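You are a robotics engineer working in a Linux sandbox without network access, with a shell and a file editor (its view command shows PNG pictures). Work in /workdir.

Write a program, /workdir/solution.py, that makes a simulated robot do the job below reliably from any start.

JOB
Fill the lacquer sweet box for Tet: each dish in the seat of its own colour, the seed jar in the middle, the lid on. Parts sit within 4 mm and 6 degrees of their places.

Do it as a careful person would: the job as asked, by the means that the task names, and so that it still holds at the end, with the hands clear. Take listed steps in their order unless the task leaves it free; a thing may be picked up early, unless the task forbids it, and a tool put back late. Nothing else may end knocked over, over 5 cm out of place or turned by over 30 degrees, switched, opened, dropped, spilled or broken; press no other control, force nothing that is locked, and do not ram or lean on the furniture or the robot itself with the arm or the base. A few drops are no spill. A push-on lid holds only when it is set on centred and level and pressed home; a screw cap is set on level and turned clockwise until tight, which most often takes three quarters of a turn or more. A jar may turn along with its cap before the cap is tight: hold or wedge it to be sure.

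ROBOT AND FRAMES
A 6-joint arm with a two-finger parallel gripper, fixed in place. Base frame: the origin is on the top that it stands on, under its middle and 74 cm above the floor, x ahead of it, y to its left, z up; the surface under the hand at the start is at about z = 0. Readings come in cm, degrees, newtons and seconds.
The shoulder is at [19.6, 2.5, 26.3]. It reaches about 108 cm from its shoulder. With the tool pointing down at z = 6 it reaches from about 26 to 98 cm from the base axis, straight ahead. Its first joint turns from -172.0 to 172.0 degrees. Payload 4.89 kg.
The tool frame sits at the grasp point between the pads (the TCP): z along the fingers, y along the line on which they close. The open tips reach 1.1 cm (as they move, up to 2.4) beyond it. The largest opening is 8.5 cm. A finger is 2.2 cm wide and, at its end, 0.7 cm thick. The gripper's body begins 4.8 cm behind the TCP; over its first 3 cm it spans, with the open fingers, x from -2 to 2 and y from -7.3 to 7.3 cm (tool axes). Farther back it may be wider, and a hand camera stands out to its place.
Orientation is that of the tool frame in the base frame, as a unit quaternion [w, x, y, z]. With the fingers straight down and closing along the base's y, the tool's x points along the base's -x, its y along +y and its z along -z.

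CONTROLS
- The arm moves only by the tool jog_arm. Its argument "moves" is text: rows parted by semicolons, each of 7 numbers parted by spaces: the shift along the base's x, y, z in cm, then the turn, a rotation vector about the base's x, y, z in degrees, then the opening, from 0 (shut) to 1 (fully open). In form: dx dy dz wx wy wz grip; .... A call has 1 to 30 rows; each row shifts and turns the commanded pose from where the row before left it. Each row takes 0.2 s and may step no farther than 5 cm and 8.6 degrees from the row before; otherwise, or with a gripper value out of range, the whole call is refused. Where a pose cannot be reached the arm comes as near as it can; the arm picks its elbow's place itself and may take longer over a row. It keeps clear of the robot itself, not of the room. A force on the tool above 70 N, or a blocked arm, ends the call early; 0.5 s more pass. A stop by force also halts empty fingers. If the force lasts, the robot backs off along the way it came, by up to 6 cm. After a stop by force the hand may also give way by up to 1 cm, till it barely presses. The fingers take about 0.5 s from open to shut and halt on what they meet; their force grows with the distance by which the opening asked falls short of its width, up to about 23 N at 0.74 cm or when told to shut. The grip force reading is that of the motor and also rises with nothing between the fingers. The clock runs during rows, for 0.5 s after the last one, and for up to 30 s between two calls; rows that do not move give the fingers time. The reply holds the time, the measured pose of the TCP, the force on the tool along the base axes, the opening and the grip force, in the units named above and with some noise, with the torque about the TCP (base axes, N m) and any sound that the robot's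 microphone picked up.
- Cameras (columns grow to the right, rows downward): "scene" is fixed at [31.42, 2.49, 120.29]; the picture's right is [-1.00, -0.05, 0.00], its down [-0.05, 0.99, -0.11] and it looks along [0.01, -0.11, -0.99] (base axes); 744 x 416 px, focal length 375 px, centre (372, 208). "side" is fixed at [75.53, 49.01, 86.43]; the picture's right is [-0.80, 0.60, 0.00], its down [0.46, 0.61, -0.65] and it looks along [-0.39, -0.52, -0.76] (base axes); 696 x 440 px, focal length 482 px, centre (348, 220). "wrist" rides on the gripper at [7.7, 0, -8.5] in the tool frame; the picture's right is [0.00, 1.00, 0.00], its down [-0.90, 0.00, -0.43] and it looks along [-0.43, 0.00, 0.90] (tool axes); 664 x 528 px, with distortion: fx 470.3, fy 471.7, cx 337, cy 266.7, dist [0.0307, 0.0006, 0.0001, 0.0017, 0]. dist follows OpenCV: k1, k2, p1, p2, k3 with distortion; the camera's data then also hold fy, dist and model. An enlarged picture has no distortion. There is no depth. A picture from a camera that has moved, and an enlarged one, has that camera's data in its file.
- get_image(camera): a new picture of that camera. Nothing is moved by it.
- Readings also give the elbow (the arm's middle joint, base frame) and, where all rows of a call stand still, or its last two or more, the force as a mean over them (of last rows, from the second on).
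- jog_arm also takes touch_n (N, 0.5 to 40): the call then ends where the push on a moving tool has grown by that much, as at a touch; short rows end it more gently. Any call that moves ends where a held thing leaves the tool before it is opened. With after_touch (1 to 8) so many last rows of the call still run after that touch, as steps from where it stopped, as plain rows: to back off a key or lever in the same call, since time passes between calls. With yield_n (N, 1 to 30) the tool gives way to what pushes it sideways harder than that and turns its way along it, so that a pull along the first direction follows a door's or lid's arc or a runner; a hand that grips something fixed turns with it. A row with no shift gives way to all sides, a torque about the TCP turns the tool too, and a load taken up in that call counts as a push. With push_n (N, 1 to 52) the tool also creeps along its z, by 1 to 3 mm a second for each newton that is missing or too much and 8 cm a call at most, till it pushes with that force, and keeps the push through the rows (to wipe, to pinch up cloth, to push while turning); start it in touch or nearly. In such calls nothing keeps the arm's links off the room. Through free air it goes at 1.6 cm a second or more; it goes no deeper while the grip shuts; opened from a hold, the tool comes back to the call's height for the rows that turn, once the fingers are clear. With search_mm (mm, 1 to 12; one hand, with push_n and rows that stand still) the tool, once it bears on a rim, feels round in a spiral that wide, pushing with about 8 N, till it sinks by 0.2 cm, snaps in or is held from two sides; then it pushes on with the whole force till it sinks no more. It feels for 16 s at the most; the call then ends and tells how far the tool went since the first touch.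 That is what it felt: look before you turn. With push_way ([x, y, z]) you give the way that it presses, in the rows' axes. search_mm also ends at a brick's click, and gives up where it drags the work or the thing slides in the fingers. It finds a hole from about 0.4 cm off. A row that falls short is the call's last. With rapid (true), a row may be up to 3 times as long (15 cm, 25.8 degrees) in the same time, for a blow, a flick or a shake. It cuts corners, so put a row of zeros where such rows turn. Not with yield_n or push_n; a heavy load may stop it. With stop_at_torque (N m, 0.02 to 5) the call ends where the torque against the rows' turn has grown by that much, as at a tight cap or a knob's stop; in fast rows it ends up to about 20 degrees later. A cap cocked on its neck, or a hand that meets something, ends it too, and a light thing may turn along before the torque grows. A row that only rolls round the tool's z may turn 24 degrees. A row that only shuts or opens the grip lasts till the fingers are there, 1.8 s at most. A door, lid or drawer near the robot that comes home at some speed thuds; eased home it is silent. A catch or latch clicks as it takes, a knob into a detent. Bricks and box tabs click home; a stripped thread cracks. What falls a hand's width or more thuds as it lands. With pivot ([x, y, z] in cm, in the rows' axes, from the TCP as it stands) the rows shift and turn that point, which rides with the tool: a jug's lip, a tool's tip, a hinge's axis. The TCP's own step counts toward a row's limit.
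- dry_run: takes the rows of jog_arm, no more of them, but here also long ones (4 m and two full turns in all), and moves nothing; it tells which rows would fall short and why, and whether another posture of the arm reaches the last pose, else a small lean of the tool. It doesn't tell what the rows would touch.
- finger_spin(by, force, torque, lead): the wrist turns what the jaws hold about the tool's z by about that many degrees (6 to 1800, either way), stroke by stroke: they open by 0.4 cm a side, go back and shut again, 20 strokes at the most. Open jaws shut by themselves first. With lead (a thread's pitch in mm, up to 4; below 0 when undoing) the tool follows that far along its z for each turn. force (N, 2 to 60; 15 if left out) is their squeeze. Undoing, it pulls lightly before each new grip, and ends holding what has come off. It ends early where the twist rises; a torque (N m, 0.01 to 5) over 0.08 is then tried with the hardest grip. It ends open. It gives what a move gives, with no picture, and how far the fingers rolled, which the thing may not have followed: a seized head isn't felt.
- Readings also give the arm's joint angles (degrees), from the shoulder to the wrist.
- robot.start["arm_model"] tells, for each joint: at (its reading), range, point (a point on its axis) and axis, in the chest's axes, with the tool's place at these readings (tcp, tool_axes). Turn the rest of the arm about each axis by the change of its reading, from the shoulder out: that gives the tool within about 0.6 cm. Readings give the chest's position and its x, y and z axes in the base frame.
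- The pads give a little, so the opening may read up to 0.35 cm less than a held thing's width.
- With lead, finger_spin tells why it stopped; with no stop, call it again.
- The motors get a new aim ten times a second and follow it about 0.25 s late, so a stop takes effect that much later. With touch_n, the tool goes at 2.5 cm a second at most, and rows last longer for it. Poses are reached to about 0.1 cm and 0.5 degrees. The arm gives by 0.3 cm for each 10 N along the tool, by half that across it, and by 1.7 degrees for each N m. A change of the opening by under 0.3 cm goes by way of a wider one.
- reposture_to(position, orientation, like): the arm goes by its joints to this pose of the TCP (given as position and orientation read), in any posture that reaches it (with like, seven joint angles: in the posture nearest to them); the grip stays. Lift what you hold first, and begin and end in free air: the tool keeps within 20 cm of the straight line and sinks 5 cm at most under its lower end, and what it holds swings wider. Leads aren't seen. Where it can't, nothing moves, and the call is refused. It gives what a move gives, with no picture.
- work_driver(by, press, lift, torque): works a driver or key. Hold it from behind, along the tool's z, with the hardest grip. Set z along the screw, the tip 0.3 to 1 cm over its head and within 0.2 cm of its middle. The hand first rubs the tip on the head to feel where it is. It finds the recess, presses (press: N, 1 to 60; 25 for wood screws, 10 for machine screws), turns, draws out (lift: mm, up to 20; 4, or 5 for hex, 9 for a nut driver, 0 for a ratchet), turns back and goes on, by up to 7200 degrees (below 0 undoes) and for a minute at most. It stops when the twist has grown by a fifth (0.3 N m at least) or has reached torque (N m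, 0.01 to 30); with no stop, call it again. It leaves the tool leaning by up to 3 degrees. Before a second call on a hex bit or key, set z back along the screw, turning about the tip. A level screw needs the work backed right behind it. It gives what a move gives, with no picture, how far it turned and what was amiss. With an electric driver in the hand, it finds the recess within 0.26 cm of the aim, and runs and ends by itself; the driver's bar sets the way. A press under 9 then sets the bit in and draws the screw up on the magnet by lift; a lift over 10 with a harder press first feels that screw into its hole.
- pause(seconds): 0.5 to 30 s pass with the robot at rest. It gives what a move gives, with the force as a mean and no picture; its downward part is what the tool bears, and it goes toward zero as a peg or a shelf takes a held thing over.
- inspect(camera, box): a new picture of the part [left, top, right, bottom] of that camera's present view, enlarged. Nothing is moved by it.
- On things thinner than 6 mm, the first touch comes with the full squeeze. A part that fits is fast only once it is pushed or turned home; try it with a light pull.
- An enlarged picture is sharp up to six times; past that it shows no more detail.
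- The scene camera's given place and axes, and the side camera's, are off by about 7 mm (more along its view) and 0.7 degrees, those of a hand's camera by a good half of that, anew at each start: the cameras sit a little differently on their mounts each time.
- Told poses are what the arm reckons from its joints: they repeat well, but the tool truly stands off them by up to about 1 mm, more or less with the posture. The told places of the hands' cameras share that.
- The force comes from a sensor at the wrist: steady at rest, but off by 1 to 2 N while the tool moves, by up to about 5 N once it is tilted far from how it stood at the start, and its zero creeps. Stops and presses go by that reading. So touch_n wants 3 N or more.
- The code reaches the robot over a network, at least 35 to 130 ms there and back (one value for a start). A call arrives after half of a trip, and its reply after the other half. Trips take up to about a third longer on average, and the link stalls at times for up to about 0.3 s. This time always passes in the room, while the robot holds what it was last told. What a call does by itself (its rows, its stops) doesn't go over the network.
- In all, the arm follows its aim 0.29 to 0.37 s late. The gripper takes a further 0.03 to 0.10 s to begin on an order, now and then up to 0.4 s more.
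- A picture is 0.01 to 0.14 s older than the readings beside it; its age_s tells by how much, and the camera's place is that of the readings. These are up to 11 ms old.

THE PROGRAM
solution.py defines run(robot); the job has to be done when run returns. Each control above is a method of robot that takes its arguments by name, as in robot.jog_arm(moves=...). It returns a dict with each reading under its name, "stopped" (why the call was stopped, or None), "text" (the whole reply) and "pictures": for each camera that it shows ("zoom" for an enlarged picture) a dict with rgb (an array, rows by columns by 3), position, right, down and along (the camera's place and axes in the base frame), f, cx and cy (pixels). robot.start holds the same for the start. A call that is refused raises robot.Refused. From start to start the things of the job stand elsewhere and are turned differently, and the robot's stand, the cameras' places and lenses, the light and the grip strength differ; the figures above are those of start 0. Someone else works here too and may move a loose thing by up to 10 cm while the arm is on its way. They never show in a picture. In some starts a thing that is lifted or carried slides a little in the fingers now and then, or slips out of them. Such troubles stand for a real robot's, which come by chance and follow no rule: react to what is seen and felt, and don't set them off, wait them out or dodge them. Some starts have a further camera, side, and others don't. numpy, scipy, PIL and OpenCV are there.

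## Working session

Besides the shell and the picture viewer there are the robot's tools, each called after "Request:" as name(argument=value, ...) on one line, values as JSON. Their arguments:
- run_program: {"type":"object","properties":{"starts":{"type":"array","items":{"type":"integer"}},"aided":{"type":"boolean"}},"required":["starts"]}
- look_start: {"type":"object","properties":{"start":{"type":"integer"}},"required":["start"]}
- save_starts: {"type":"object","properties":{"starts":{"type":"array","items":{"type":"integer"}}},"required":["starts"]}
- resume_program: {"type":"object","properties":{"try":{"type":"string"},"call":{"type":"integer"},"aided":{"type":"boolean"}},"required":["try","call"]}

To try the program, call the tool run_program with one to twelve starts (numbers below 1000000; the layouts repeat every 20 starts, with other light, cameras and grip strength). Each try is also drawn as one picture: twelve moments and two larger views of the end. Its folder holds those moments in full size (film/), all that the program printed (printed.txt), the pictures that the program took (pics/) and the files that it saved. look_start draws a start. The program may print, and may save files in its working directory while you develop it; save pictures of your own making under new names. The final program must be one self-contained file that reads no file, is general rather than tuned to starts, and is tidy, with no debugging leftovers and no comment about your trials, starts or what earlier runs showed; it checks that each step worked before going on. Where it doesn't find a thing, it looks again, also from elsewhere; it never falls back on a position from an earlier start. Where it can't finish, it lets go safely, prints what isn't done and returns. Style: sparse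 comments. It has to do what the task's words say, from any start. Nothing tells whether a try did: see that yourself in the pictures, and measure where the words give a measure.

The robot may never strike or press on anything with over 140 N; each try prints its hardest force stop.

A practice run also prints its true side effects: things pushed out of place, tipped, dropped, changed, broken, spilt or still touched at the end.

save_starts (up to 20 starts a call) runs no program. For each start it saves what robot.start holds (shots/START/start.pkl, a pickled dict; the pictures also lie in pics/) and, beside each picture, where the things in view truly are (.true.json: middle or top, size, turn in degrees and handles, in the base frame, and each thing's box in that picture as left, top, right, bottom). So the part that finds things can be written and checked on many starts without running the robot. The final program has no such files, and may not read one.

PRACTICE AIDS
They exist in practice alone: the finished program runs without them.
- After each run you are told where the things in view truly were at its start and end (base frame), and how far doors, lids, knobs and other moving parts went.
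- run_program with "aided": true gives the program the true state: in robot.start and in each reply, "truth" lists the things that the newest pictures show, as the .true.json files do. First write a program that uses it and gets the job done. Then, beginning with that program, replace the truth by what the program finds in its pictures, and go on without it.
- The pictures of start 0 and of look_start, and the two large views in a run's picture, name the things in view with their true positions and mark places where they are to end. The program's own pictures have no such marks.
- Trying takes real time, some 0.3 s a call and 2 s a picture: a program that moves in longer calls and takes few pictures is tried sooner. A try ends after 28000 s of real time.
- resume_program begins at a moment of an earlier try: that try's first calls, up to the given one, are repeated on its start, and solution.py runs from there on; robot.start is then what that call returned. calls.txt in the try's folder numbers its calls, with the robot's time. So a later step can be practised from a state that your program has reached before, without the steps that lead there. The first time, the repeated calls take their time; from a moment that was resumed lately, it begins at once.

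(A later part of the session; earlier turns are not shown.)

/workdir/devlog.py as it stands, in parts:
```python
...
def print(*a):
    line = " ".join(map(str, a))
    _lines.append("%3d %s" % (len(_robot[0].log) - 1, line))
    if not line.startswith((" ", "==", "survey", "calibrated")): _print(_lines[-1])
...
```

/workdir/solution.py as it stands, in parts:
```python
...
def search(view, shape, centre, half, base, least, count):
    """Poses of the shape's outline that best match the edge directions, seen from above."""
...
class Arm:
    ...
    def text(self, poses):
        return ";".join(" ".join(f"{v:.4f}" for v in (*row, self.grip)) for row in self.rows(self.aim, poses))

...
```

View /workdir/runs/048_start444/film.png

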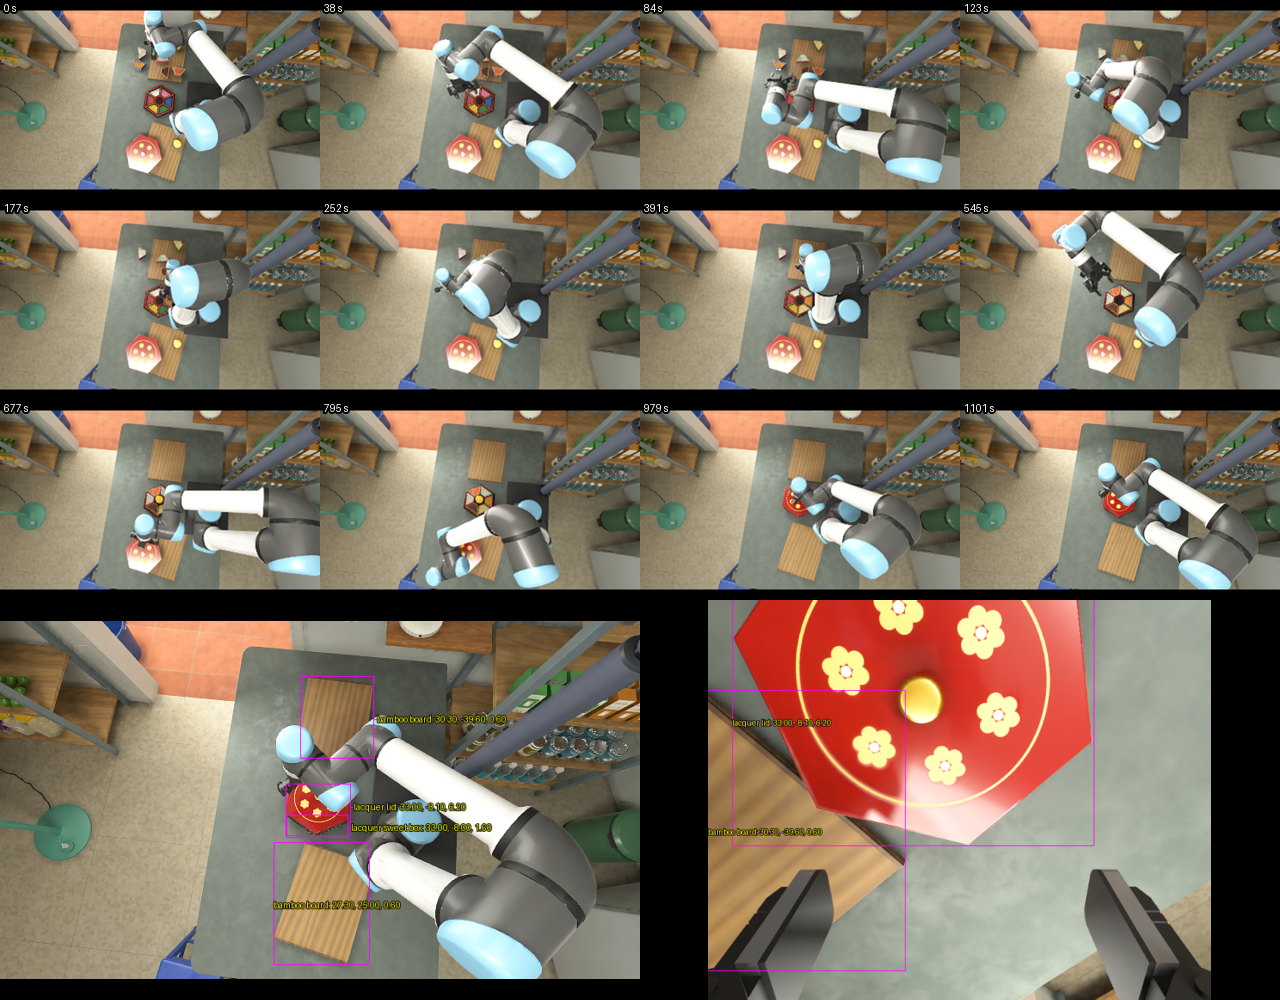

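```bash
cd /workdir && sed -n 1660,1900p solution.py
```

```text
        touch = shifted(thing.pose @ grip, -gap(thing.pose @ grip) * UP)
        require(arm.go(shifted(touch, 1.6 * UP), touch_n=6, opening=opening), f"the way to the {thing} is blocked")
        arm.go(shifted(touch, -1.3 * UP), touch_n=3.5, speed=0.05)
        met, height = arm.stopped, gap(arm.pose) - arm.offset[2]
        arm.go(shifted(touch, 2 * UP), speed=0.3)
        require(met, f"the {thing} is not where it was")
        return height

    def approach(self, thing, move, views):
        """Bring the open hand over the thing and measure it from there."""
        arm, table = self.arm, self.table
        tool = move.start @ move.grip
        hover = at_height(move.start, max(table.cruise(tool, tool, thing), move.start[2, 3] + 4)) @ move.grip
        inward = lifted(unit((table.box - hover)[:2, 3]), 0) * (apart(hover, table.box) > 14)
        table.travel(arm.within(shifted(hover, 6 * inward), 29), move.opening)
        if not arm.go(hover, touch_n=6):
            thing.tried.append(move.key)
            arm.go(shifted(arm.aim, 4 * inward), speed=0.3)
            raise Setback(f"the way to the {thing} is blocked")
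        view = table.look()
        found = table.pin_down([*views, view], thing, move.start)
        require(found, f"the {thing} is not where it was")
        table.note(thing, found.pose)
        paint = thing.paint
        table.note_paint(thing, view)
        table.assign_paints()
        require(thing.paint == paint, "a dish has another colour than it seemed to have")
        if thing.shape is not LID and tilt_of(thing.pose) < 5:
            height = self.feel_top(thing, move.grip)
            if abs(height) > 0.35:
                ray = apply(thing.pose, thing.shape.top * UP) - view.eye
                table.note(thing, shifted(thing.pose, ray * height / ray[2]))

    def pick(self, thing, move):
        arm, table, shape = self.arm, self.table, thing.shape
        tool = thing.pose @ move.grip
        thing.tried.append(move.key)
        above = shifted(tool, (shape.depth + (3.5 if tipped(thing.pose) else 1)) * UP)
        require(arm.go(above, speed=0.3, opening=move.opening), f"the way to the {thing} is blocked")
        still = fit([table.look()], shape, thing.pose, (0.1, 0.1, 0.1, 0, 0, 0), table.bodies(thing))
        require(still.support > 0.65 * shape.support, f"the {thing} is not where it was")
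        thing.jammed = not arm.go(tool, touch_n=5, speed=0.08)
        require(not thing.jammed, f"the fingers did not get down to the {thing}")
        arm.set_opening(0)
        if abs(arm.opening - shape.width) > 0.4:
            arm.set_opening(move.opening)
            raise Setback(f"the fingers did not close on the {thing}")
        view = table.look()
        aside = apply(inverse(view.hand) @ thing.pose, (shape.top - shape.depth / 2) * UP)[1]
        thing.pose = shifted(thing.pose, -aside * view.hand[:3, 1])
        found = fit([view], shape, thing.pose, (0.12, 0.12, 0, 0, 0, 0.5 * bool(shape.period)))
        thing.pose = thing.pose @ step_pose(0.6 * pose_step(inverse(thing.pose) @ found.pose))
        if shape is DISH:
            thing.pattern = Pattern(view, thing.pose)
        thing.fallen = False
        self.load, self.held, self.width = thing, inverse(view.hand) @ thing.pose, move.width

    def lower(self, goal):
        """Let the load down until it bears; True if it does so at the goal's height."""
        self.carry(shifted(goal, -0.7 * UP), touch_n=4, speed=0.04)
        return bool(self.arm.stopped) and self.load.pose[2, 3] - goal[2, 3] < 0.4

    def release(self):
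        thing, self.load = self.load, None
        self.arm.set_opening(self.width + 0.8)
        self.arm.go(shifted(self.arm.aim, 5 * (-self.arm.aim[:3, 2] if thing.fallen else UP)), speed=0.3)

    def set_down(self, goal):
        self.carry_over(goal)
        self.carry(shifted(goal, 1.8 * UP), touch_n=5)
        if not self.arm.stopped:
            self.lower(shifted(goal, -BOARD * UP))
        require(self.arm.stopped and self.load.pose[2, 3] < goal[2, 3] + BOARD + 0.22,
                f"the {self.load} would not stand well there")
        self.release()

    def sight(self):
        """Look at the load and the box below it, which a lid hides; False if the box is not seen."""
        view = self.check_load()
        return self.load.shape is LID or self.table.follow_box(view)

    def sink(self, spot):
        """Carry the load over its spot in the box and down between its neighbours; False if it snags."""
        table, rise = self.table, 0
        for _ in range(4):
            self.carry_over(table.box @ spot, rise)
            if not self.sight():
                rise = 5
            elif apart(self.load.pose, table.box @ spot) < 1.2:
                break
        else:
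            raise Setback("the box is not where it was")
        goal = table.box @ spot
        over = at_height(goal, table.cruise(goal, goal, self.load))
        self.carry(over, speed=0.4)
        if self.carry(at_height(goal, POISE), touch_n=4, speed=0.08):
            return True
        self.carry(at_height(self.load.pose, over[2, 3]), speed=0.3)
        return False

    def insert(self, seat):
        thing, table, poised, snags = self.load, self.table, False, 0
        for nudge in NUDGES:
            spot = seat @ pose((*nudge, 0))
            if not poised and not self.sink(spot):
                snags += 1
                require(snags < 5, f"something is in the way of the {thing}")
                continue
            self.sight()
            goal = table.box @ spot
            poised = apart(self.load.pose, goal) < 1.2
            if poised:
                self.carry(at_height(goal, POISE), speed=0.3)
                if self.lower(goal):
                    break
                self.carry(at_height(self.load.pose, POISE), speed=0.2)
        else:
            raise Setback(f"the {thing} does not go into its place")
        if thing.shape is LID:
            self.carry(shifted(self.load.pose, -0.5 * UP), touch_n=8, speed=0.02)
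        self.release()
        thing.pose = table.box @ seat
        if thing.shape is not LID:
            require(abs(self.feel_top(thing, inverse(self.held))) < 0.3, f"the {thing} is not down in its seat")
        self.arm.go(shifted(self.arm.aim, (6 if thing.shape is LID else 1.5) * UP))
        thing.seat = seat
        table.review([thing], table.look())

    def draw_box(self, way):
        """Pull the box over the table by the wall of an empty seat."""
        arm, table, bodies, way = self.arm, self.table, self.table.bodies(), lifted(way, 0)
        grips = [upright(0, 0, 0, angle) @ tool_pose((9.35, 0, WALL_TOP - 0.45), side, (0, lean, 0))
                 @ pose((0.45 - tip_reach(0.7)) * UP)
                 for angle in table.empty_seats() for side in (90, -90) for lean in (0, -12, 12, -25, 25)]

        def cost(grip):
            tool = table.box @ grip
            return self.strain(tool, 2.5, bodies) - min(arm.span(tool), 21) - 0.3 * tool[:3, 3] @ unit(way)
        grip, before = min(grips, key=cost), table.box
        require(cost(grip) < np.inf, "the box is out of reach")
        table.travel(shifted(table.box @ grip, 6 * UP), 2.5)
        require(table.follow_box(table.look()) and apart(table.box, before) < 1, "the box is not where it was")
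        tool = table.box @ grip
        require(arm.go(tool, touch_n=5, speed=0.1) and arm.pose[2, 3] < tool[2, 3] + 0.3,
                "the fingers did not get down to the box's wall")
        arm.set_opening(0)
        if 0.2 < arm.opening < 1.2:
            arm.go(shifted(tool, way), touch_n=35, speed=0.1)
            table.set_box(shifted(table.box, lifted((arm.pose - tool)[:2, 3], 0)))
        arm.set_opening(2.5)
        arm.go(shifted(arm.aim, 6 * UP), speed=0.3)
        table.review_all()

    def turn_up(self, dish, move, views):
        """Take a tumbled dish, coming along the fingers, and set it down nearer to upright."""
        arm, table = self.arm, self.table
        dish.tried.append(move.key[0])
        dish.setbacks += 1
        dish.fallen = True
        poise = dish.pose @ move.grip @ pose(-5 * UP)
        table.travel(shifted(poise, 5 * UP), move.opening)
        require(arm.go(poise, touch_n=5), f"the way to the {dish} is blocked")
        view, bodies = table.look(), table.bodies(dish)
        found = fit([*views, view], DISH_CONTOUR, dish.pose, (0.2, 0.2, 0.2, 2, 2, 2), bodies)
        still = fit([view], DISH_CONTOUR, found.pose, (0.1, 0.1, 0.1, 0, 0, 0), bodies)
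        require(still.support > 0.65 * DISH_CONTOUR.support, f"the {dish} is not where it was")
        tool = found.pose @ move.grip
        if arm.go(tool @ pose(-4 * UP), speed=0.3) and arm.go(tool, touch_n=5, speed=0.08):
            arm.set_opening(0)
        self.load, self.held, self.width = dish, inverse(move.grip), move.width
        if abs(arm.opening - move.width) > 0.45:
            self.release()
            raise Setback(f"the fingers did not close on the {dish}")
        self.set_down(move.goal)

    def push_free(self, dish):
        """Push a dish, by one of its walls, to where the fingers have more room; False if there is no such push."""
        arm, table, bodies, pushes = self.arm, self.table, self.table.obstacles(dish), []

        def awkwardness(place):
            return min((move.cost for move in self.moves(dish, place, place)), default=np.inf)
        for wall, side in itertools.product(DISH.body[0][:4], (0, 180)):
            out = wall[:3]
            place = DISH_BALANCE + out * (wall[3] - out @ DISH_BALANCE + 1.9) + (tip_reach(0) - 0.3) * UP
            tool = levelled(dish.pose) @ tool_pose(place, angle_of(out) + side)
            shift = -levelled(dish.pose)[:3, :3] @ out
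            end = shifted(dish.pose, 3.5 * shift)
            if awkwardness(end) + 15 < awkwardness(dish.pose) and not intrudes(apply(end, dish_corners(0.1)), bodies):
                ends = tool, shifted(tool, 4.3 * shift)
                pushes.append((awkwardness(end) + sum(self.strain(at, 0, bodies) for at in ends), *ends, end))
        cost, first, last, end = min(pushes, key=lambda push: push[0], default=[np.inf] * 4)
        dish.jammed = False
        if cost == np.inf:
            return False
        table.travel(shifted(first, 6 * UP), 0)
        require(arm.go(first, touch_n=5, speed=0.1), f"the fingers did not get down beside the {dish}")
        arm.go(last, touch_n=8, speed=0.1)
        table.note(dish, end)
        arm.go(shifted(arm.aim, 0.2 * (first - last)[:3, 3]), speed=0.2)
        arm.go(shifted(arm.aim, 6 * UP), speed=0.3)
        return True

    def move_aside(self, thing):
        views = self.table.revisit(thing)
        move = views and self.detour(thing, self.table.box @ MIDDLE_SEAT)
        require(move, f"the {thing} could not be moved aside")
        self.approach(thing, move, views)
        self.pick(thing, move)
        self.set_down(move.goal)

    def make_way(self, dish):
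        """Part a dish from what hems it in, or bring its seat back into reach; False if nothing helps."""
        table = self.table
        hemmed_in = tumbled(dish.pose) or not self.moves(dish, dish.pose, dish.pose)
        crowding = [other for other in table.things
                    if other.shape is not DISH and apart(other.pose, dish.pose) < other.shape.radius + 6]
        to_box = table.box[:2, 3] - apply(dish.pose, DISH_MIDDLE)[:2]
        if hemmed_in and crowding:
            self.move_aside(crowding[0])
        elif hemmed_in and 11 < np.linalg.norm(to_box) < 16:
            dish.fallen = True
            self.draw_box(2.2 * unit(to_box))
        elif not hemmed_in and apart(table.box, table.box_home) > 1.5:
            self.draw_box((table.box_home - table.box)[:2, 3])
        else:
            return not tumbled(dish.pose) and self.push_free(dish)
        return True

    def stall(self, thing):
        thing.stalls += 1
        if thing.shape is not DISH or thing.stalls > MOST_STALLS or not self.make_way(thing):
            self.blocked.append(thing)

    # the order of work

    def seat_of(self, thing):
        return dish_seat(self.table.seats[thing.paint]) if thing.shape is DISH else MIDDLE_SEAT

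    def stage(self):
        return next((shape for shape, count in NEEDED.items() if len(self.table.seated(shape)) < count), None)
```

```bash
cd /workdir && awk 'NR>=345' runs/048_start444/calls.txt | cut -c1-210 | head -130; ls runs/048_start444/pics | tail -70 | tr '\n' ' '
```

```text
345 637.0 s jog_arm
346 640.4 s jog_arm
347 641.9 s jog_arm
348 644.3 s jog_arm
349 645.8 s jog_arm
350 648.6 s jog_arm
351 650.4 s jog_arm
352 651.5 s jog_arm
353 651.6 s get_image
354 654.6 s jog_arm
355 660.5 s jog_arm
356 660.6 s get_image
357 662.8 s jog_arm
358 662.9 s get_image
359 664.3 s jog_arm
360 666.4 s jog_arm
361 666.5 s get_image
362 668.9 s jog_arm
363 669.0 s get_image
364 671.4 s jog_arm
365 671.4 s get_image
366 676.5 s jog_arm
367 676.6 s get_image
368 677.1 s dry_run
369 681.7 s jog_arm
370 686.2 s jog_arm
371 686.3 s get_image
372 688.5 s jog_arm
373 692.5 s jog_arm
374 696.4 s jog_arm
375 696.5 s get_image
376 700.7 s jog_arm
377 703.9 s jog_arm
378 704.0 s get_image
379 706.5 s jog_arm
380 706.6 s get_image
381 709.6 s jog_arm
382 711.1 s jog_arm
383 711.2 s get_image
384 713.8 s jog_arm
385 718.6 s jog_arm
386 723.3 s jog_arm
387 723.4 s get_image
388 724.6 s jog_arm
389 728.6 s jog_arm
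390 728.7 s get_image
391 729.9 s jog_arm
392 732.5 s jog_arm
393 734.3 s jog_arm
394 734.4 s get_image
395 735.6 s jog_arm
396 738.3 s jog_arm
397 740.0 s jog_arm
398 740.1 s get_image
399 741.5 s jog_arm
400 744.2 s jog_arm
401 746.0 s jog_arm
402 746.1 s get_image
403 747.4 s jog_arm
404 750.1 s jog_arm
405 751.9 s jog_arm
406 752.0 s get_image
407 753.4 s jog_arm
408 755.9 s jog_arm
409 757.7 s jog_arm
410 757.8 s get_image
411 759.0 s jog_arm
412 761.7 s jog_arm
413 763.5 s jog_arm
414 763.5 s get_image
415 765.0 s jog_arm
416 767.5 s jog_arm
417 769.3 s jog_arm
418 769.4 s get_image
419 770.6 s jog_arm
420 773.5 s jog_arm
421 775.2 s jog_arm
422 775.3 s get_image
423 777.1 s jog_arm
424 779.8 s jog_arm
425 781.6 s jog_arm
426 783.7 s jog_arm
427 788.1 s jog_arm
428 791.2 s jog_arm
429 794.7 s jog_arm
430 796.2 s jog_arm
431 798.6 s jog_arm
432 803.3 s jog_arm
433 803.4 s get_image
434 805.2 s jog_arm
435 810.6 s jog_arm
436 810.7 s get_image
437 811.1 s dry_run
438 815.7 s jog_arm
439 820.2 s jog_arm
440 820.4 s get_image
441 824.4 s jog_arm
442 828.3 s jog_arm
443 831.5 s jog_arm
444 831.5 s get_image
445 834.0 s jog_arm
446 834.1 s get_image
447 837.1 s jog_arm
448 838.6 s jog_arm
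449 838.7 s get_image
450 841.3 s jog_arm
451 846.0 s jog_arm
452 850.8 s jog_arm
453 850.9 s get_image
454 852.0 s jog_arm
455 856.0 s jog_arm
456 856.1 s get_image
457 857.3 s jog_arm
458 860.1 s jog_arm
459 861.9 s jog_arm
460 862.0 s get_image
461 863.2 s jog_arm
462 865.9 s jog_arm
463 867.6 s jog_arm
464 867.7 s get_image
465 868.9 s jog_arm
466 871.6 s jog_arm
467 873.4 s jog_arm
468 873.5 s get_image
469 874.7 s jog_arm
470 877.5 s jog_arm
471 879.2 s jog_arm
472 879.3 s get_image
473 880.5 s jog_arm
474 883.1 s jog_arm
506_wrist.json 506_wrist.png 509_wrist.json 509_wrist.png 513_wrist.json 513_wrist.png 517_wrist.json 517_wrist.png 521_wrist.json 521_wrist.png 525_wrist.json 525_wrist.png 530_wrist.json 530_wrist.png 534_wrist.json 534_wrist.png 538_wrist.json 538_wrist.png 542_wrist.json 542_wrist.png 554_wrist.json 554_wrist.png 557_wrist.json 557_wrist.png 560_wrist.json 560_wrist.png 563_wrist.json 563_wrist.png 565_wrist.json 565_wrist.png 568_wrist.json 568_wrist.png 571_wrist.json 571_wrist.png 574_wrist.json 574_wrist.png 578_wrist.json 578_wrist.png 583_wrist.json 583_wrist.png 587_wrist.json 587_wrist.png 591_wrist.json 591_wrist.png 595_wrist.json 595_wrist.png 599_wrist.json 599_wrist.png 603_wrist.json 603_wrist.png 607_wrist.json 607_wrist.png 619_wrist.json 619_wrist.png 622_wrist.json 622_wrist.png 625_wrist.json 625_wrist.png 628_wrist.json 628_wrist.png 630_wrist.json 630_wrist.png 633_wrist.json 633_wrist.png 636_wrist.json 636_wrist.png 639_wrist.json 639_wrist.png 647_wrist.json 647_wrist.png 
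```

```bash
cd /workdir && python3 - <<'E'
import json,glob,re
from PIL import Image, ImageDraw
fs=sorted(glob.glob('runs/048_start444/pics/*_wrist.png'))
fs=[f for f in fs if int(re.search(r'(\d+)_wrist',f).group(1))>=385]
for f in fs:
    j=json.load(open(f[:-3]+'json'))
    print(f[-13:-10],[round(x,2) for x in j['position']],[round(x,3) for x in j['right']],[round(x,3) for x in j['along']])
E
grep -n "NUDGES\|^POISE\|^LID\|^BOX\|^WALL" solution.py; grep -n "def check_load" -A45 solution.py
```

```text
387 [30.21, -6.56, 20.92] [0.535, 0.845, 0.004] [0.007, -0.0, -1.0]
391 [30.54, -6.16, 20.83] [0.542, 0.84, -0.009] [-0.002, -0.01, -1.0]
401 [30.22, -6.3, 24.12] [0.535, 0.845, -0.002] [0.01, -0.009, -1.0]
404 [39.93, -13.62, 40.99] [-0.99, -0.093, 0.112] [-0.115, 0.971, -0.21]
406 [34.87, -14.09, 41.63] [-0.99, -0.092, 0.103] [-0.113, 0.971, -0.21]
409 [40.36, -12.48, 45.86] [-0.99, -0.097, 0.106] [-0.117, 0.972, -0.203]
411 [44.87, -13.16, 40.52] [-0.99, -0.097, 0.107] [-0.117, 0.971, -0.207]
413 [39.45, -14.71, 36.18] [-0.99, -0.093, 0.103] [-0.113, 0.971, -0.211]
416 [36.01, 9.32, 30.69] [-0.982, 0.189, -0.004] [0.128, 0.648, -0.751]
420 [41.87, -3.02, 24.25] [0.461, -0.888, 0.007] [-0.606, -0.32, -0.728]
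424 [34.52, -18.45, 29.66] [-0.734, 0.615, 0.288] [0.019, 0.443, -0.896]
427 [32.66, 19.86, 21.77] [-0.764, 0.645, -0.001] [0.442, 0.522, -0.729]
429 [32.66, 19.84, 18.93] [-0.764, 0.645, -0.001] [0.442, 0.523, -0.729]
432 [32.58, 19.8, 15.99] [-0.764, 0.645, 0.005] [0.442, 0.528, -0.725]
437 [42.09, -2.94, 23.7] [0.467, -0.884, 0.003] [-0.607, -0.323, -0.726]
440 [41.91, -3.04, 18.97] [0.459, -0.888, 0.011] [-0.609, -0.324, -0.724]
444 [42.06, -2.92, 19.0] [0.462, -0.887, 0.005] [-0.609, -0.322, -0.725]
448 [41.93, -3.05, 18.87] [0.465, -0.885, 0.003] [-0.614, -0.325, -0.719]
452 [42.37, -2.83, 18.63] [0.46, -0.888, 0.009] [-0.631, -0.334, -0.7]
457 [42.24, -2.78, 18.58] [0.46, -0.888, -0.006] [-0.637, -0.325, -0.699]
461 [42.55, -3.23, 18.43] [0.452, -0.892, -0.021] [-0.653, -0.315, -0.689]
465 [42.23, -3.14, 18.3] [0.457, -0.889, -0.027] [-0.661, -0.319, -0.679]
469 [43.05, -2.85, 17.85] [0.455, -0.89, -0.033] [-0.684, -0.326, -0.652]
473 [42.53, -2.73, 18.04] [0.459, -0.888, -0.033] [-0.676, -0.325, -0.661]
485 [36.22, -2.86, 28.99] [0.72, 0.659, -0.217] [-0.047, -0.267, -0.963]
488 [36.04, 9.28, 30.66] [-0.986, 0.168, 0.002] [0.109, 0.646, -0.755]
492 [41.26, -3.55, 25.5] [0.465, -0.885, 0.001] [-0.515, -0.271, -0.813]
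496 [33.09, 20.63, 22.97] [-0.76, 0.65, -0.002] [0.379, 0.44, -0.814]
498 [33.09, 20.58, 20.12] [-0.765, 0.644, -0.002] [0.375, 0.444, -0.814]
502 [33.01, 20.64, 17.23] [-0.76, 0.649, -0.003] [0.38, 0.441, -0.814]
506 [41.26, -3.46, 24.93] [0.466, -0.885, 0.002] [-0.513, -0.272, -0.814]
509 [41.15, -3.47, 20.28] [0.458, -0.889, 0.002] [-0.516, -0.268, -0.814]
513 [41.19, -3.47, 20.31] [0.462, -0.887, 0.002] [-0.511, -0.269, -0.816]
517 [41.14, -3.46, 20.17] [0.465, -0.885, -0.003] [-0.519, -0.271, -0.811]
521 [41.49, -3.39, 20.0] [0.46, -0.888, -0.003] [-0.533, -0.274, -0.8]
525 [41.32, -3.33, 20.09] [0.463, -0.886, -0.008] [-0.529, -0.269, -0.805]
530 [41.58, -3.67, 20.0] [0.455, -0.89, -0.019] [-0.538, -0.258, -0.802]
534 [41.17, -3.77, 20.06] [0.456, -0.89, -0.027] [-0.539, -0.252, -0.804]
538 [41.86, -3.46, 19.83] [0.455, -0.89, -0.025] [-0.552, -0.26, -0.793]
542 [41.46, -3.46, 19.98] [0.45, -0.893, -0.033] [-0.546, -0.245, -0.801]
554 [36.15, -2.77, 28.96] [0.72, 0.659, -0.216] [-0.041, -0.271, -0.962]
557 [36.17, 9.21, 30.64] [-0.987, 0.163, 0.006] [0.102, 0.648, -0.754]
560 [26.5, -3.68, 26.96] [0.529, 0.849, -0.002] [0.367, -0.231, -0.901]
563 [34.08, 21.81, 24.55] [-0.76, 0.65, -0.001] [0.276, 0.322, -0.906]
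565 [34.01, 21.82, 21.58] [-0.76, 0.65, -0.006] [0.283, 0.323, -0.903]
568 [34.12, 21.75, 18.73] [-0.76, 0.65, 0.006] [0.276, 0.33, -0.903]
571 [26.49, -3.82, 26.4] [0.528, 0.85, 0.004] [0.369, -0.225, -0.902]
574 [26.45, -3.78, 21.72] [0.535, 0.845, 0.004] [0.368, -0.228, -0.902]
578 [26.42, -3.87, 21.72] [0.534, 0.846, 0.012] [0.369, -0.22, -0.903]
583 [26.63, -3.89, 21.63] [0.534, 0.846, 0.005] [0.369, -0.227, -0.901]
587 [26.3, -3.71, 21.77] [0.534, 0.845, 0.005] [0.369, -0.228, -0.901]
591 [26.6, -4.0, 21.88] [0.534, 0.846, 0.008] [0.35, -0.212, -0.912]
595 [26.85, -3.95, 21.95] [0.534, 0.845, 0.01] [0.342, -0.205, -0.917]
599 [27.14, -4.16, 22.05] [0.541, 0.841, 0.005] [0.332, -0.209, -0.92]
603 [26.37, -3.79, 21.89] [0.535, 0.845, 0.009] [0.35, -0.212, -0.912]
607 [26.93, -4.52, 22.28] [0.536, 0.844, 0.012] [0.313, -0.185, -0.931]
619 [36.14, -2.85, 28.91] [0.714, 0.668, -0.21] [-0.033, -0.268, -0.963]
622 [36.01, 9.39, 30.67] [-0.987, 0.163, -0.0] [0.107, 0.648, -0.754]
625 [29.47, -5.56, 28.95] [0.528, 0.849, 0.003] [0.115, -0.068, -0.991]
628 [41.74, 30.84, 26.43] [0.757, -0.653, -0.0] [-0.081, -0.094, -0.992]
630 [41.95, 30.88, 23.71] [0.762, -0.647, -0.003] [-0.09, -0.102, -0.991]
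633 [41.76, 30.85, 20.71] [0.762, -0.647, 0.004] [-0.082, -0.103, -0.991]
636 [29.42, -5.82, 28.37] [0.513, 0.859, 0.001] [0.112, -0.066, -0.992]
639 [29.49, -5.97, 23.76] [0.505, 0.863, 0.008] [0.112, -0.056, -0.992]
647 [29.39, -6.02, 32.53] [0.505, 0.863, 0.012] [0.119, -0.056, -0.991]
292:BOX, DISH, JAR, LID = make_box(), make_dish(), make_jar(), make_lid()
1455:NUDGES = ((0, 0), (0, 0.16), (0, -0.16), (0.14, 0), (-0.14, 0), (0.03, 0.32), (0.03, -0.32), (0.27, 0), (-0.27, 0))
1457:POISE = WALL_TOP + 0.5
1762:        for nudge in NUDGES:
1634:    def check_load(self):
1635-        """Look at how the load sits in the fingers; it may have slid."""
1636-        view, thing = self.table.look(), self.load
1637-        shape, guess, fixed = thing.shape, view.hand @ self.held, (0.04, 0.04, 0.04, 0, 0, 0)
1638-        least = 0.75 * shape.support
1639-        if shape is LID:
1640-            found = fit([view], shape, guess, (0.15, 0.4, 0.6, 4, 1, 3))
1641-        else:
1642-            found = fit([view], shape, guess, fixed)
1643-            least = max(least, found.support + 0.3 * shape.support)
1644-            if least < 0.8 and shape is DISH:
1645-                found = fit([view], shape, thing.pattern.follow(view, guess), fixed)
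1646-            elif least < 0.8:
1647-                found = fit([view], shape, guess, (0.1, 0.1, 0.6, 0, 0, 0))
1648-        if found.support > least:
1649-            self.held = inverse(view.hand) @ found.pose
1650-        thing.pose = view.hand @ self.held
1651-        return view
1652-
1653-    def feel_top(self, thing, grip):
1654-        """Touch the thing from above with the fingertips; how much higher it stands than believed."""
1655-        arm, opening = self.arm, 4.5 if thing.shape is DISH else 3.0
1656-        top = apply(thing.pose, thing.shape.top * UP)[2]
1657-
1658-        def gap(tool):
1659-            return apply(tool, [(x, 0, tip_reach(opening)) for x in (-1.1, 1.1)])[:, 2].min() - top
1660-        touch = shifted(thing.pose @ grip, -gap(thing.pose @ grip) * UP)
1661-        require(arm.go(shifted(touch, 1.6 * UP), touch_n=6, opening=opening), f"the way to the {thing} is blocked")
1662-        arm.go(shifted(touch, -1.3 * UP), touch_n=3.5, speed=0.05)
1663-        met, height = arm.stopped, gap(arm.pose) - arm.offset[2]
1664-        arm.go(shifted(touch, 2 * UP), speed=0.3)
1665-        require(met, f"the {thing} is not where it was")
1666-        return height
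1667-
1668-    def approach(self, thing, move, views):
1669-        """Bring the open hand over the thing and measure it from there."""
1670-        arm, table = self.arm, self.table
1671-        tool = move.start @ move.grip
1672-        hover = at_height(move.start, max(table.cruise(tool, tool, thing), move.start[2, 3] + 4)) @ move.grip
1673-        inward = lifted(unit((table.box - hover)[:2, 3]), 0) * (apart(hover, table.box) > 14)
1674-        table.travel(arm.within(shifted(hover, 6 * inward), 29), move.opening)
1675-        if not arm.go(hover, touch_n=6):
1676-            thing.tried.append(move.key)
1677-            arm.go(shifted(arm.aim, 4 * inward), speed=0.3)
1678-            raise Setback(f"the way to the {thing} is blocked")
1679-        view = table.look()
```

```bash
cd /workdir && python3 - <<'E'
from PIL import Image, ImageDraw
ids=[413,416,420,424,429,432,437,440,473,485,509,574,625,633,639,647]
W,H=443,352
im=Image.new('RGB',(4*W,4*H))
for k,i in enumerate(ids):
    p=Image.open(f'runs/048_start444/pics/{i:03d}_wrist.png').convert('RGB').resize((W,H))
    ImageDraw.Draw(p).text((4,4),str(i),fill=(0,255,255))
    im.paste(p,((k%4)*W,(k//4)*H))
im.save('m444.png')
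E
sed -n 1900,2002p solution.py
```

```text
    def choose(self, shape):
        """The next thing to put in: of the dishes of sure paint, the one whose seat is nearest to the robot."""
        table = self.table
        things = table.assign_paints() if shape is DISH else table.all(shape)
        return min((thing for thing in things if thing.setbacks < MOST_SETBACKS and thing not in self.blocked),
                   key=lambda thing: (not thing.sure, self.arm.polar((table.box @ self.seat_of(thing))[:3, 3])[0]),
                   default=None)

    def put_in(self, thing):
        table, shape = self.table, thing.shape
        if shape is JAR:
            table.review_all()
        table.scan(thing)
        views = table.revisit(thing)
        if not views or thing is not self.choose(shape):
            return
        if shape is DISH and tumbled(thing.pose):
            move = self.righting(thing)
            return self.turn_up(thing, move, views) if move else self.stall(thing)
        if shape is DISH and thing.jammed and self.push_free(thing):
            return
        goal = table.box @ self.seat_of(thing)
        move = direct = self.reachable(self.moves(thing, thing.pose, goal))
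        seat_in_reach = direct or self.reachable(self.moves(thing, goal, goal))
        if seat_in_reach and shape is not LID and (table.astray(thing.pose) or tilt_of(thing.pose) >= 5):
            # What lies in the box or aslant cannot be measured well, so it goes back on the table first.
            move = self.way_home(thing) or self.detour(thing, goal) or direct
        elif seat_in_reach:
            move = direct or self.detour(thing, goal)
        if not move:
            return self.stall(thing)
        seat = inverse(table.box) @ move.goal
        if shape is LID and not table.covered():
            table.travel(at_height(move.goal, 9) @ move.grip)
            table.review_all(table.look())
        self.approach(thing, move, views)
        self.pick(thing, move)
        if move is direct:
            self.insert(seat)
        else:
            self.set_down(move.goal)
            thing.tried.clear()
        self.blocked.clear()

    def let_go(self):
        """Put the load back where it stood, or else down where it is, and raise the hand."""
        try:
            if self.load and self.load.home is not None and not (self.load.fallen or tipped(self.load.pose)):
                self.set_down(turned_like(self.load.home, self.load.pose, self.load.shape.period))
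        except Setback as why:
            print(why)
        if self.load:
            self.arm.go(shifted(self.arm.aim, -(self.arm.pose @ self.held)[2, 3] * UP), touch_n=4, speed=0.06)
            self.release()
        if self.arm.aim[2, 3] < 10.5:
            self.arm.go(at_height(self.arm.aim, 10.5), speed=0.4)

    def work(self):
        table, troubled = self.table, False
        table.find_box()
        for _ in range(MOST_STEPS):
            shape, thing = self.stage(), None
            if shape is None:
                return
            try:
                if troubled and not table.covered():
                    troubled = False
                    table.review_all()
                table.take_stock(shape)
                thing = self.choose(shape)
                if thing is None:
                    return
                self.put_in(thing)
            except self.troubles as why:
                print(why)
                if thing:
                    thing.setbacks += 1
                troubled = True
                self.let_go()

    def finish(self):
        table = self.table
        self.let_go()
        if table.seats is not None:
            above = lifted(table.box[:2, 3], 24)
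            table.travel(self.arm.within(tool_pose(above, self.arm.bearing(above)), 33))

    def undone(self):
        seated = {dish.paint for dish in self.table.seated(DISH)}
        return ([f"{name} dish" for paint, name in enumerate(PAINTS) if paint not in seated]
                + [shape.name for shape in (JAR, LID) if not self.table.seated(shape)])


def run(robot):
    job = Job(robot)
    for part in (job.work, job.finish):
        try:
            part()
        except job.troubles as why:
            print(why)
    undone = job.undone()
    print("Not in place: " + ", ".join(undone) if undone else "The box is filled and closed.")
```

View /workdir/m444.png

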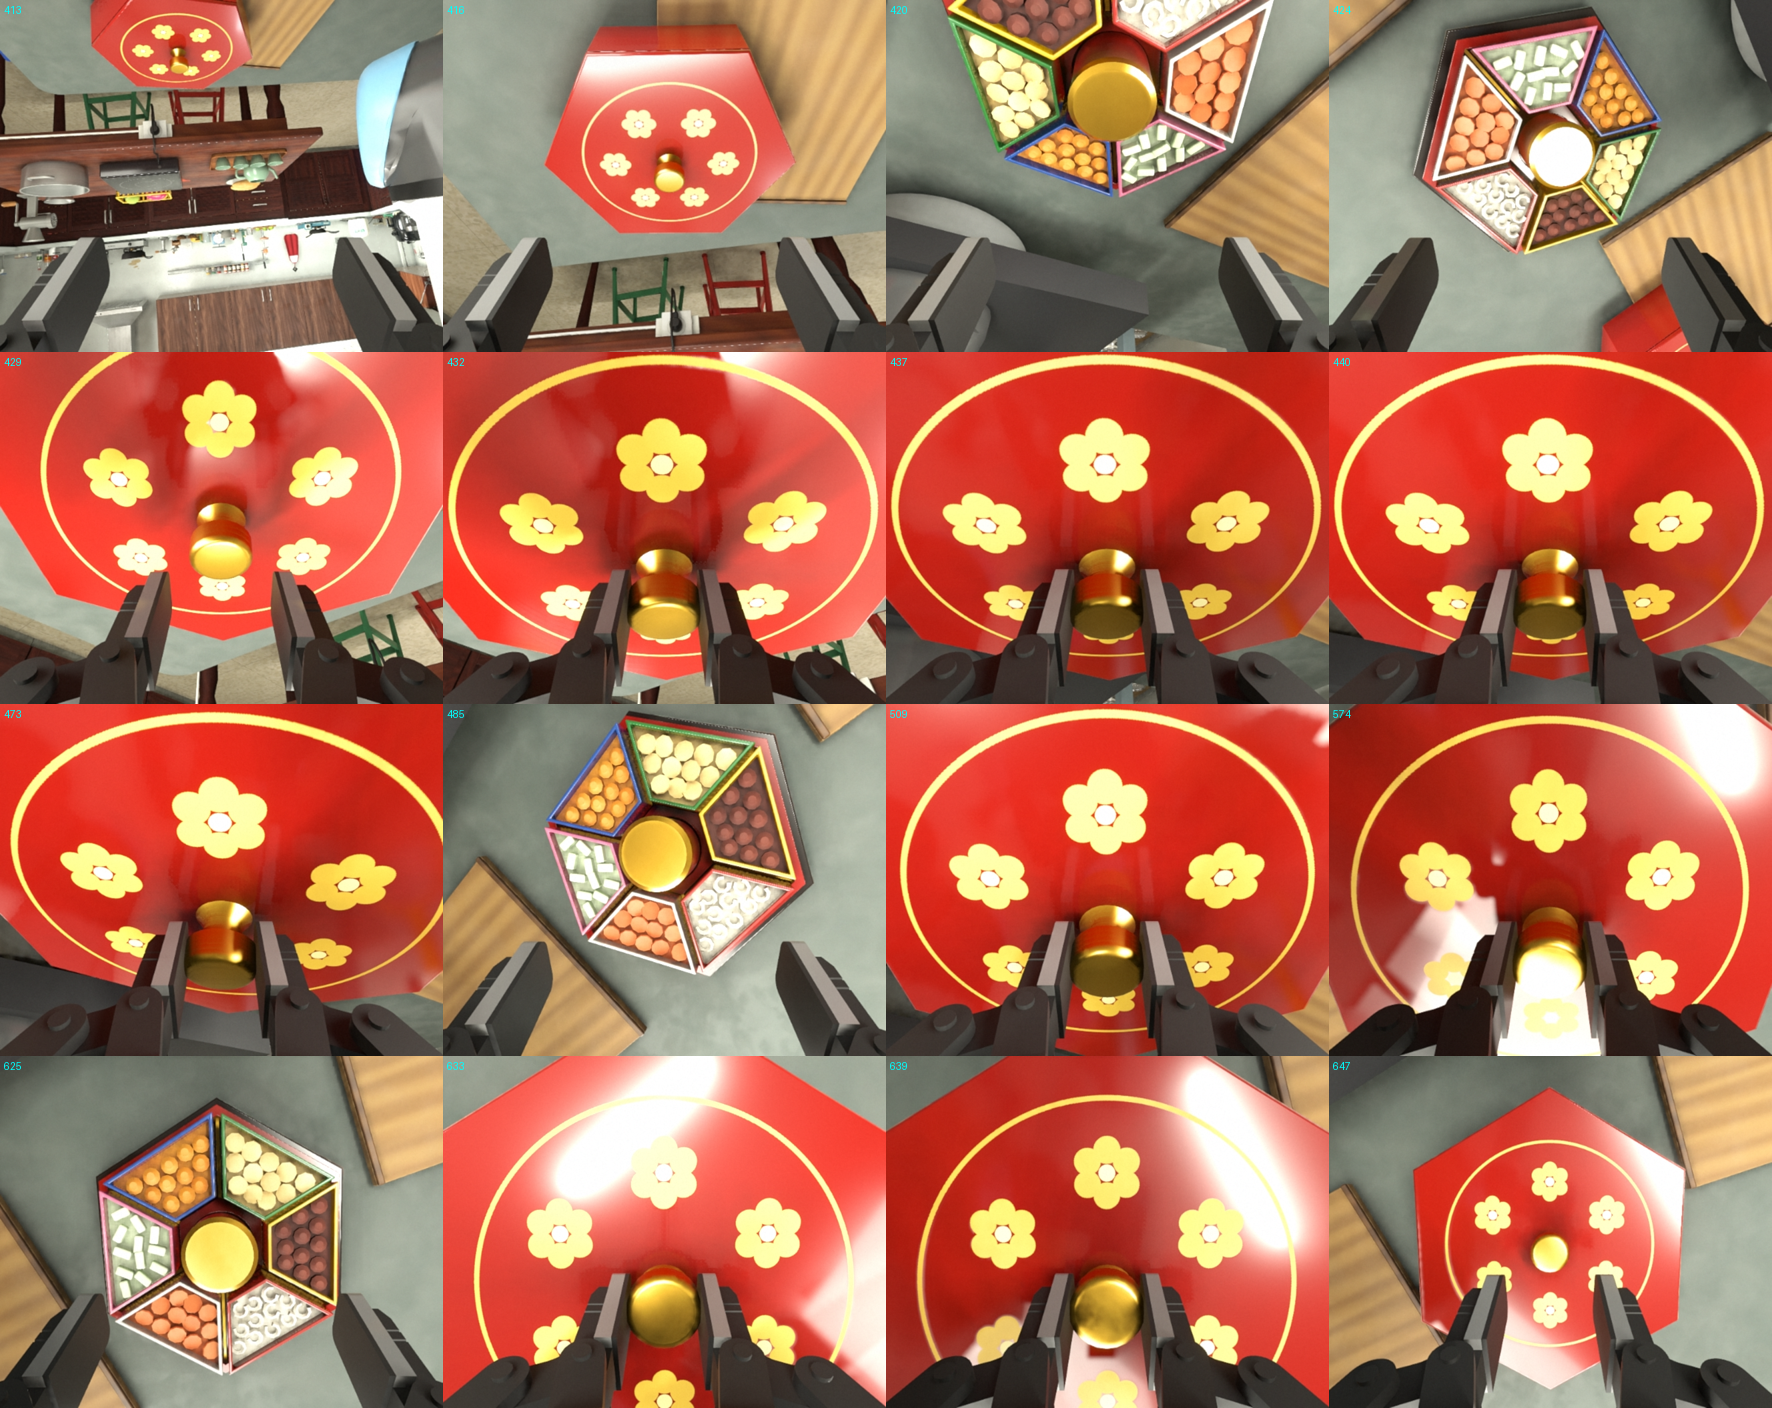

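```bash
cd /workdir && cat build.sh && ls src && ls *.py && grep -n "dbg" src/*.py | head -40; grep -n "MOST_" solution.py | head -5
```

```text
#!/bin/bash
# build.sh [final]
cd /workdir
if [ "$1" = final ]; then cat src/[a-e]_*.py | grep -v '#dbg$' | cat -s > /tmp/s.py; python3 - <<'P'
import re
s=''.join(open(f'/workdir/src/{f}').read() for f in sorted(__import__('os').listdir('/workdir/src')) if f.endswith('.py'))
s='\n'.join(l for l in s.split('\n') if not l.endswith('#dbg'))
open('/workdir/solution.py','w').write(re.sub(r'\n{4,}','\n\n\n',s))
P
elif [ "$1" = drop ]; then cat src/[a-e]_*.py devlog.py devdrop.py > solution.py
elif [ "$1" = box ]; then cat src/[a-e]_*.py devlog.py devbox.py > solution.py
elif [ "$1" = crowd ]; then cat src/[a-e]_*.py devlog.py devcrowd.py > solution.py
elif [ "$1" = tip ]; then cat src/[a-e]_*.py devlog.py devtip.py > solution.py
else cat src/[a-e]_*.py devlog.py > solution.py; fi
python3 -c "import solution"
a_geometry.py
b_vision.py
c_arm.py
d_table.py
e_job.py
chk.py
data8.py
dev.py
dev0.py
devbox.py
devcrowd.py
devdrop.py
devfit.py
devlog.py
devscan.py
devtip.py
e1.py
e2.py
e3.py
e4.py
e5.py
ed.py
exp1.py
exp2.py
exp3.py
exp4.py
exp5.py
exp6.py
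exp7.py
f1.py
f2.py
f3.py
final_035.py
final_037.py
final_047.py
ik.py
mont.py
moved.py
show.py
solid.py
solution.py
stats.py
t1.py
t10.py
t11.py
t12.py
t13.py
t14.py
t15.py
t16.py
t17.py
t18.py
t19.py
t2.py
t20.py
t21.py
t22.py
t23.py
t24.py
t3.py
t30.py
t31.py
t32.py
t33.py
t34.py
t35.py
t36.py
t4.py
t40.py
t41.py
t42.py
t43.py
t44.py
t45.py
t46.py
t47.py
t48.py
t49.py
t5.py
t50.py
t51.py
t52.py
t53.py
t54.py
t55.py
t56.py
t57.py
t58.py
t59.py
t6.py
t60.py
t61.py
t62.py
t63.py
t64.py
t65.py
t66.py
t67.py
t68.py
t69.py
t7.py
t70.py
t71.py
t72.py
t73.py
t74.py
t8.py
t80.py
t81.py
t82.py
t83.py
t84.py
t85.py
t86.py
t9.py
t90.py
t91.py
t92.py
t93.py
tile.py
src/b_vision.py:477:    print("      contour %.2f %.2f %.2f" % (merit(best), best.support, best.seen), apply(best.pose, DISH_MIDDLE), "tilt %.0f" % tilt_of(best.pose), "open %.2f %.2f" % (open_side(best.pose), open_side(best.pose @ ON_RIM)))  #dbg
src/c_arm.py:44:        self.force = np.array(reply.get("mean force", reply["force"]))  #dbg
src/d_table.py:163:        print("      scan", way, self.furniture.n)  #dbg
src/d_table.py:170:        if self.clearance(tools[0]) < 9: print("SHY", np.array([self.clearance(t) for t in tools]))  #dbg
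src/d_table.py:212:            print("calibrated", len(views), pose_step(box), pose_step(mount), round(error, 2))  #dbg
src/d_table.py:216:            print("   seats", seats, "%.2f" % margin)  #dbg
src/d_table.py:237:        print("      box %.2f %.2f" % (found.support, found.seen), pose_step(inverse(self.box) @ found.pose)[[0, 1, 5]])  #dbg
src/d_table.py:242:            print("      filled", filled)  #dbg
src/d_table.py:256:        print("      box elsewhere %.2f %.2f" % (found.support, found.seen), pose_step(inverse(self.box) @ found.pose)[[0, 1, 5]])  #dbg
src/d_table.py:268:        print("      sits", thing, "%.2f %.2f" % (found.support, found.seen), pose_step(inverse(thing.pose) @ found.pose))  #dbg
src/d_table.py:347:        print("      hunt", len(guesses), best and ("%.2f" % best.support, pose_step(best.pose)))  #dbg
src/d_table.py:374:        print("      measure", thing, "%.2f %.2f" % (found.support, found.seen), pose_step(inverse(guess) @ found.pose))  #dbg
src/d_table.py:383:        print("      levels", np.array(drops), ["%.2f" % f.support for f in fits])  #dbg
src/d_table.py:442:            print("survey", [(t.shape.name, t.pose[:3, 3].round(1).tolist()) for t in self.things])  #dbg
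src/d_table.py:476:            print("STUDY", dish, dish.studies, dish.tint, "clear %.1f" % self.clearance(tool))  #dbg
src/e_job.py:130:            print("      spot", spot)  #dbg
src/e_job.py:200:        print("      held %.2f %.2f" % (found.support, least), pose_step(inverse(guess) @ found.pose), self.arm.opening)  #dbg
src/e_job.py:217:        print("      felt", thing, "%.2f" % height, bool(met), "lean %.0f" % tilt_of(arm.pose @ pose(axes=FINGERS_DOWN)), self.versus(thing, thing.pose), arm.force)  #dbg
src/e_job.py:236:        print("      near", self.versus(thing, found.pose))  #dbg
src/e_job.py:247:                print("      corrected", self.versus(thing, thing.pose))  #dbg
src/e_job.py:256:        print("      still %.2f %.2f" % (still.support, still.seen))  #dbg
src/e_job.py:268:        print("      closed %.2f" % found.support, pose_step(inverse(thing.pose) @ found.pose), aside)  #dbg
src/e_job.py:278:        print("      down", pose_step(inverse(goal) @ self.load.pose), self.arm.force)  #dbg
src/e_job.py:339:            print("      press", pose_step(inverse(goal) @ self.load.pose), self.arm.force)  #dbg
src/e_job.py:351:        print("DRAW", way)  #dbg
src/e_job.py:377:        print("   TURN", move.key, "cost %.0f" % move.cost, move.width, move.opening, "tilt %.0f" % tilt_of(dish.pose), "tool %.0f -> %.0f" % tuple(tilt_of(p @ move.grip @ ON_RIM) for p in (move.start, move.goal)), move.goal[:3, 3])  #dbg
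src/e_job.py:387:        print("      poised %.2f %.2f %.2f" % (found.support, still.support, still.seen), pose_step(inverse(dish.pose) @ found.pose))  #dbg
src/e_job.py:392:        print("      gripped", arm.opening, arm.force)  #dbg
src/e_job.py:415:        print("PUSH", dish, "%.0f" % awkwardness(dish.pose), [round(p[0]) for p in pushes if p[0] < np.inf])  #dbg
src/e_job.py:480:        print("==", thing, thing.tint.round(2), thing.sure, self.versus(thing, thing.pose))  #dbg
src/e_job.py:498:        print("   move", move is direct, move.key, "cost %.0f" % move.cost, move.opening, "clear %.1f" % table.clearance(move.start @ move.grip))  #dbg
src/e_job.py:560:    def versus(self, thing, matrix):  #dbg
src/e_job.py:561:        truth = [t for t in getattr(self.arm.robot, "truth", {}).values() if thing.shape.name in t["name"]]  #dbg
src/e_job.py:562:        if not truth: return "", np.zeros(4)  #dbg
src/e_job.py:563:        t = min(truth, key=lambda t: np.hypot(*(t["centre"][:2] - matrix[:2, 3])))  #dbg
src/e_job.py:564:        return t["name"][:4], np.r_[apply(matrix, thing.shape.top / 2 * UP) - t["centre"], wrap(yaw_of(matrix) + 90 - t["yaw"], thing.shape.period or 1e-9)]  #dbg
1456:MOST_SETBACKS, MOST_STEPS, MOST_STALLS = 8, 40, 4
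1890:        if thing.shape is not DISH or thing.stalls > MOST_STALLS or not self.make_way(thing):
1905:        return min((thing for thing in things if thing.setbacks < MOST_SETBACKS and thing not in self.blocked),
1961:        for _ in range(MOST_STEPS):
```

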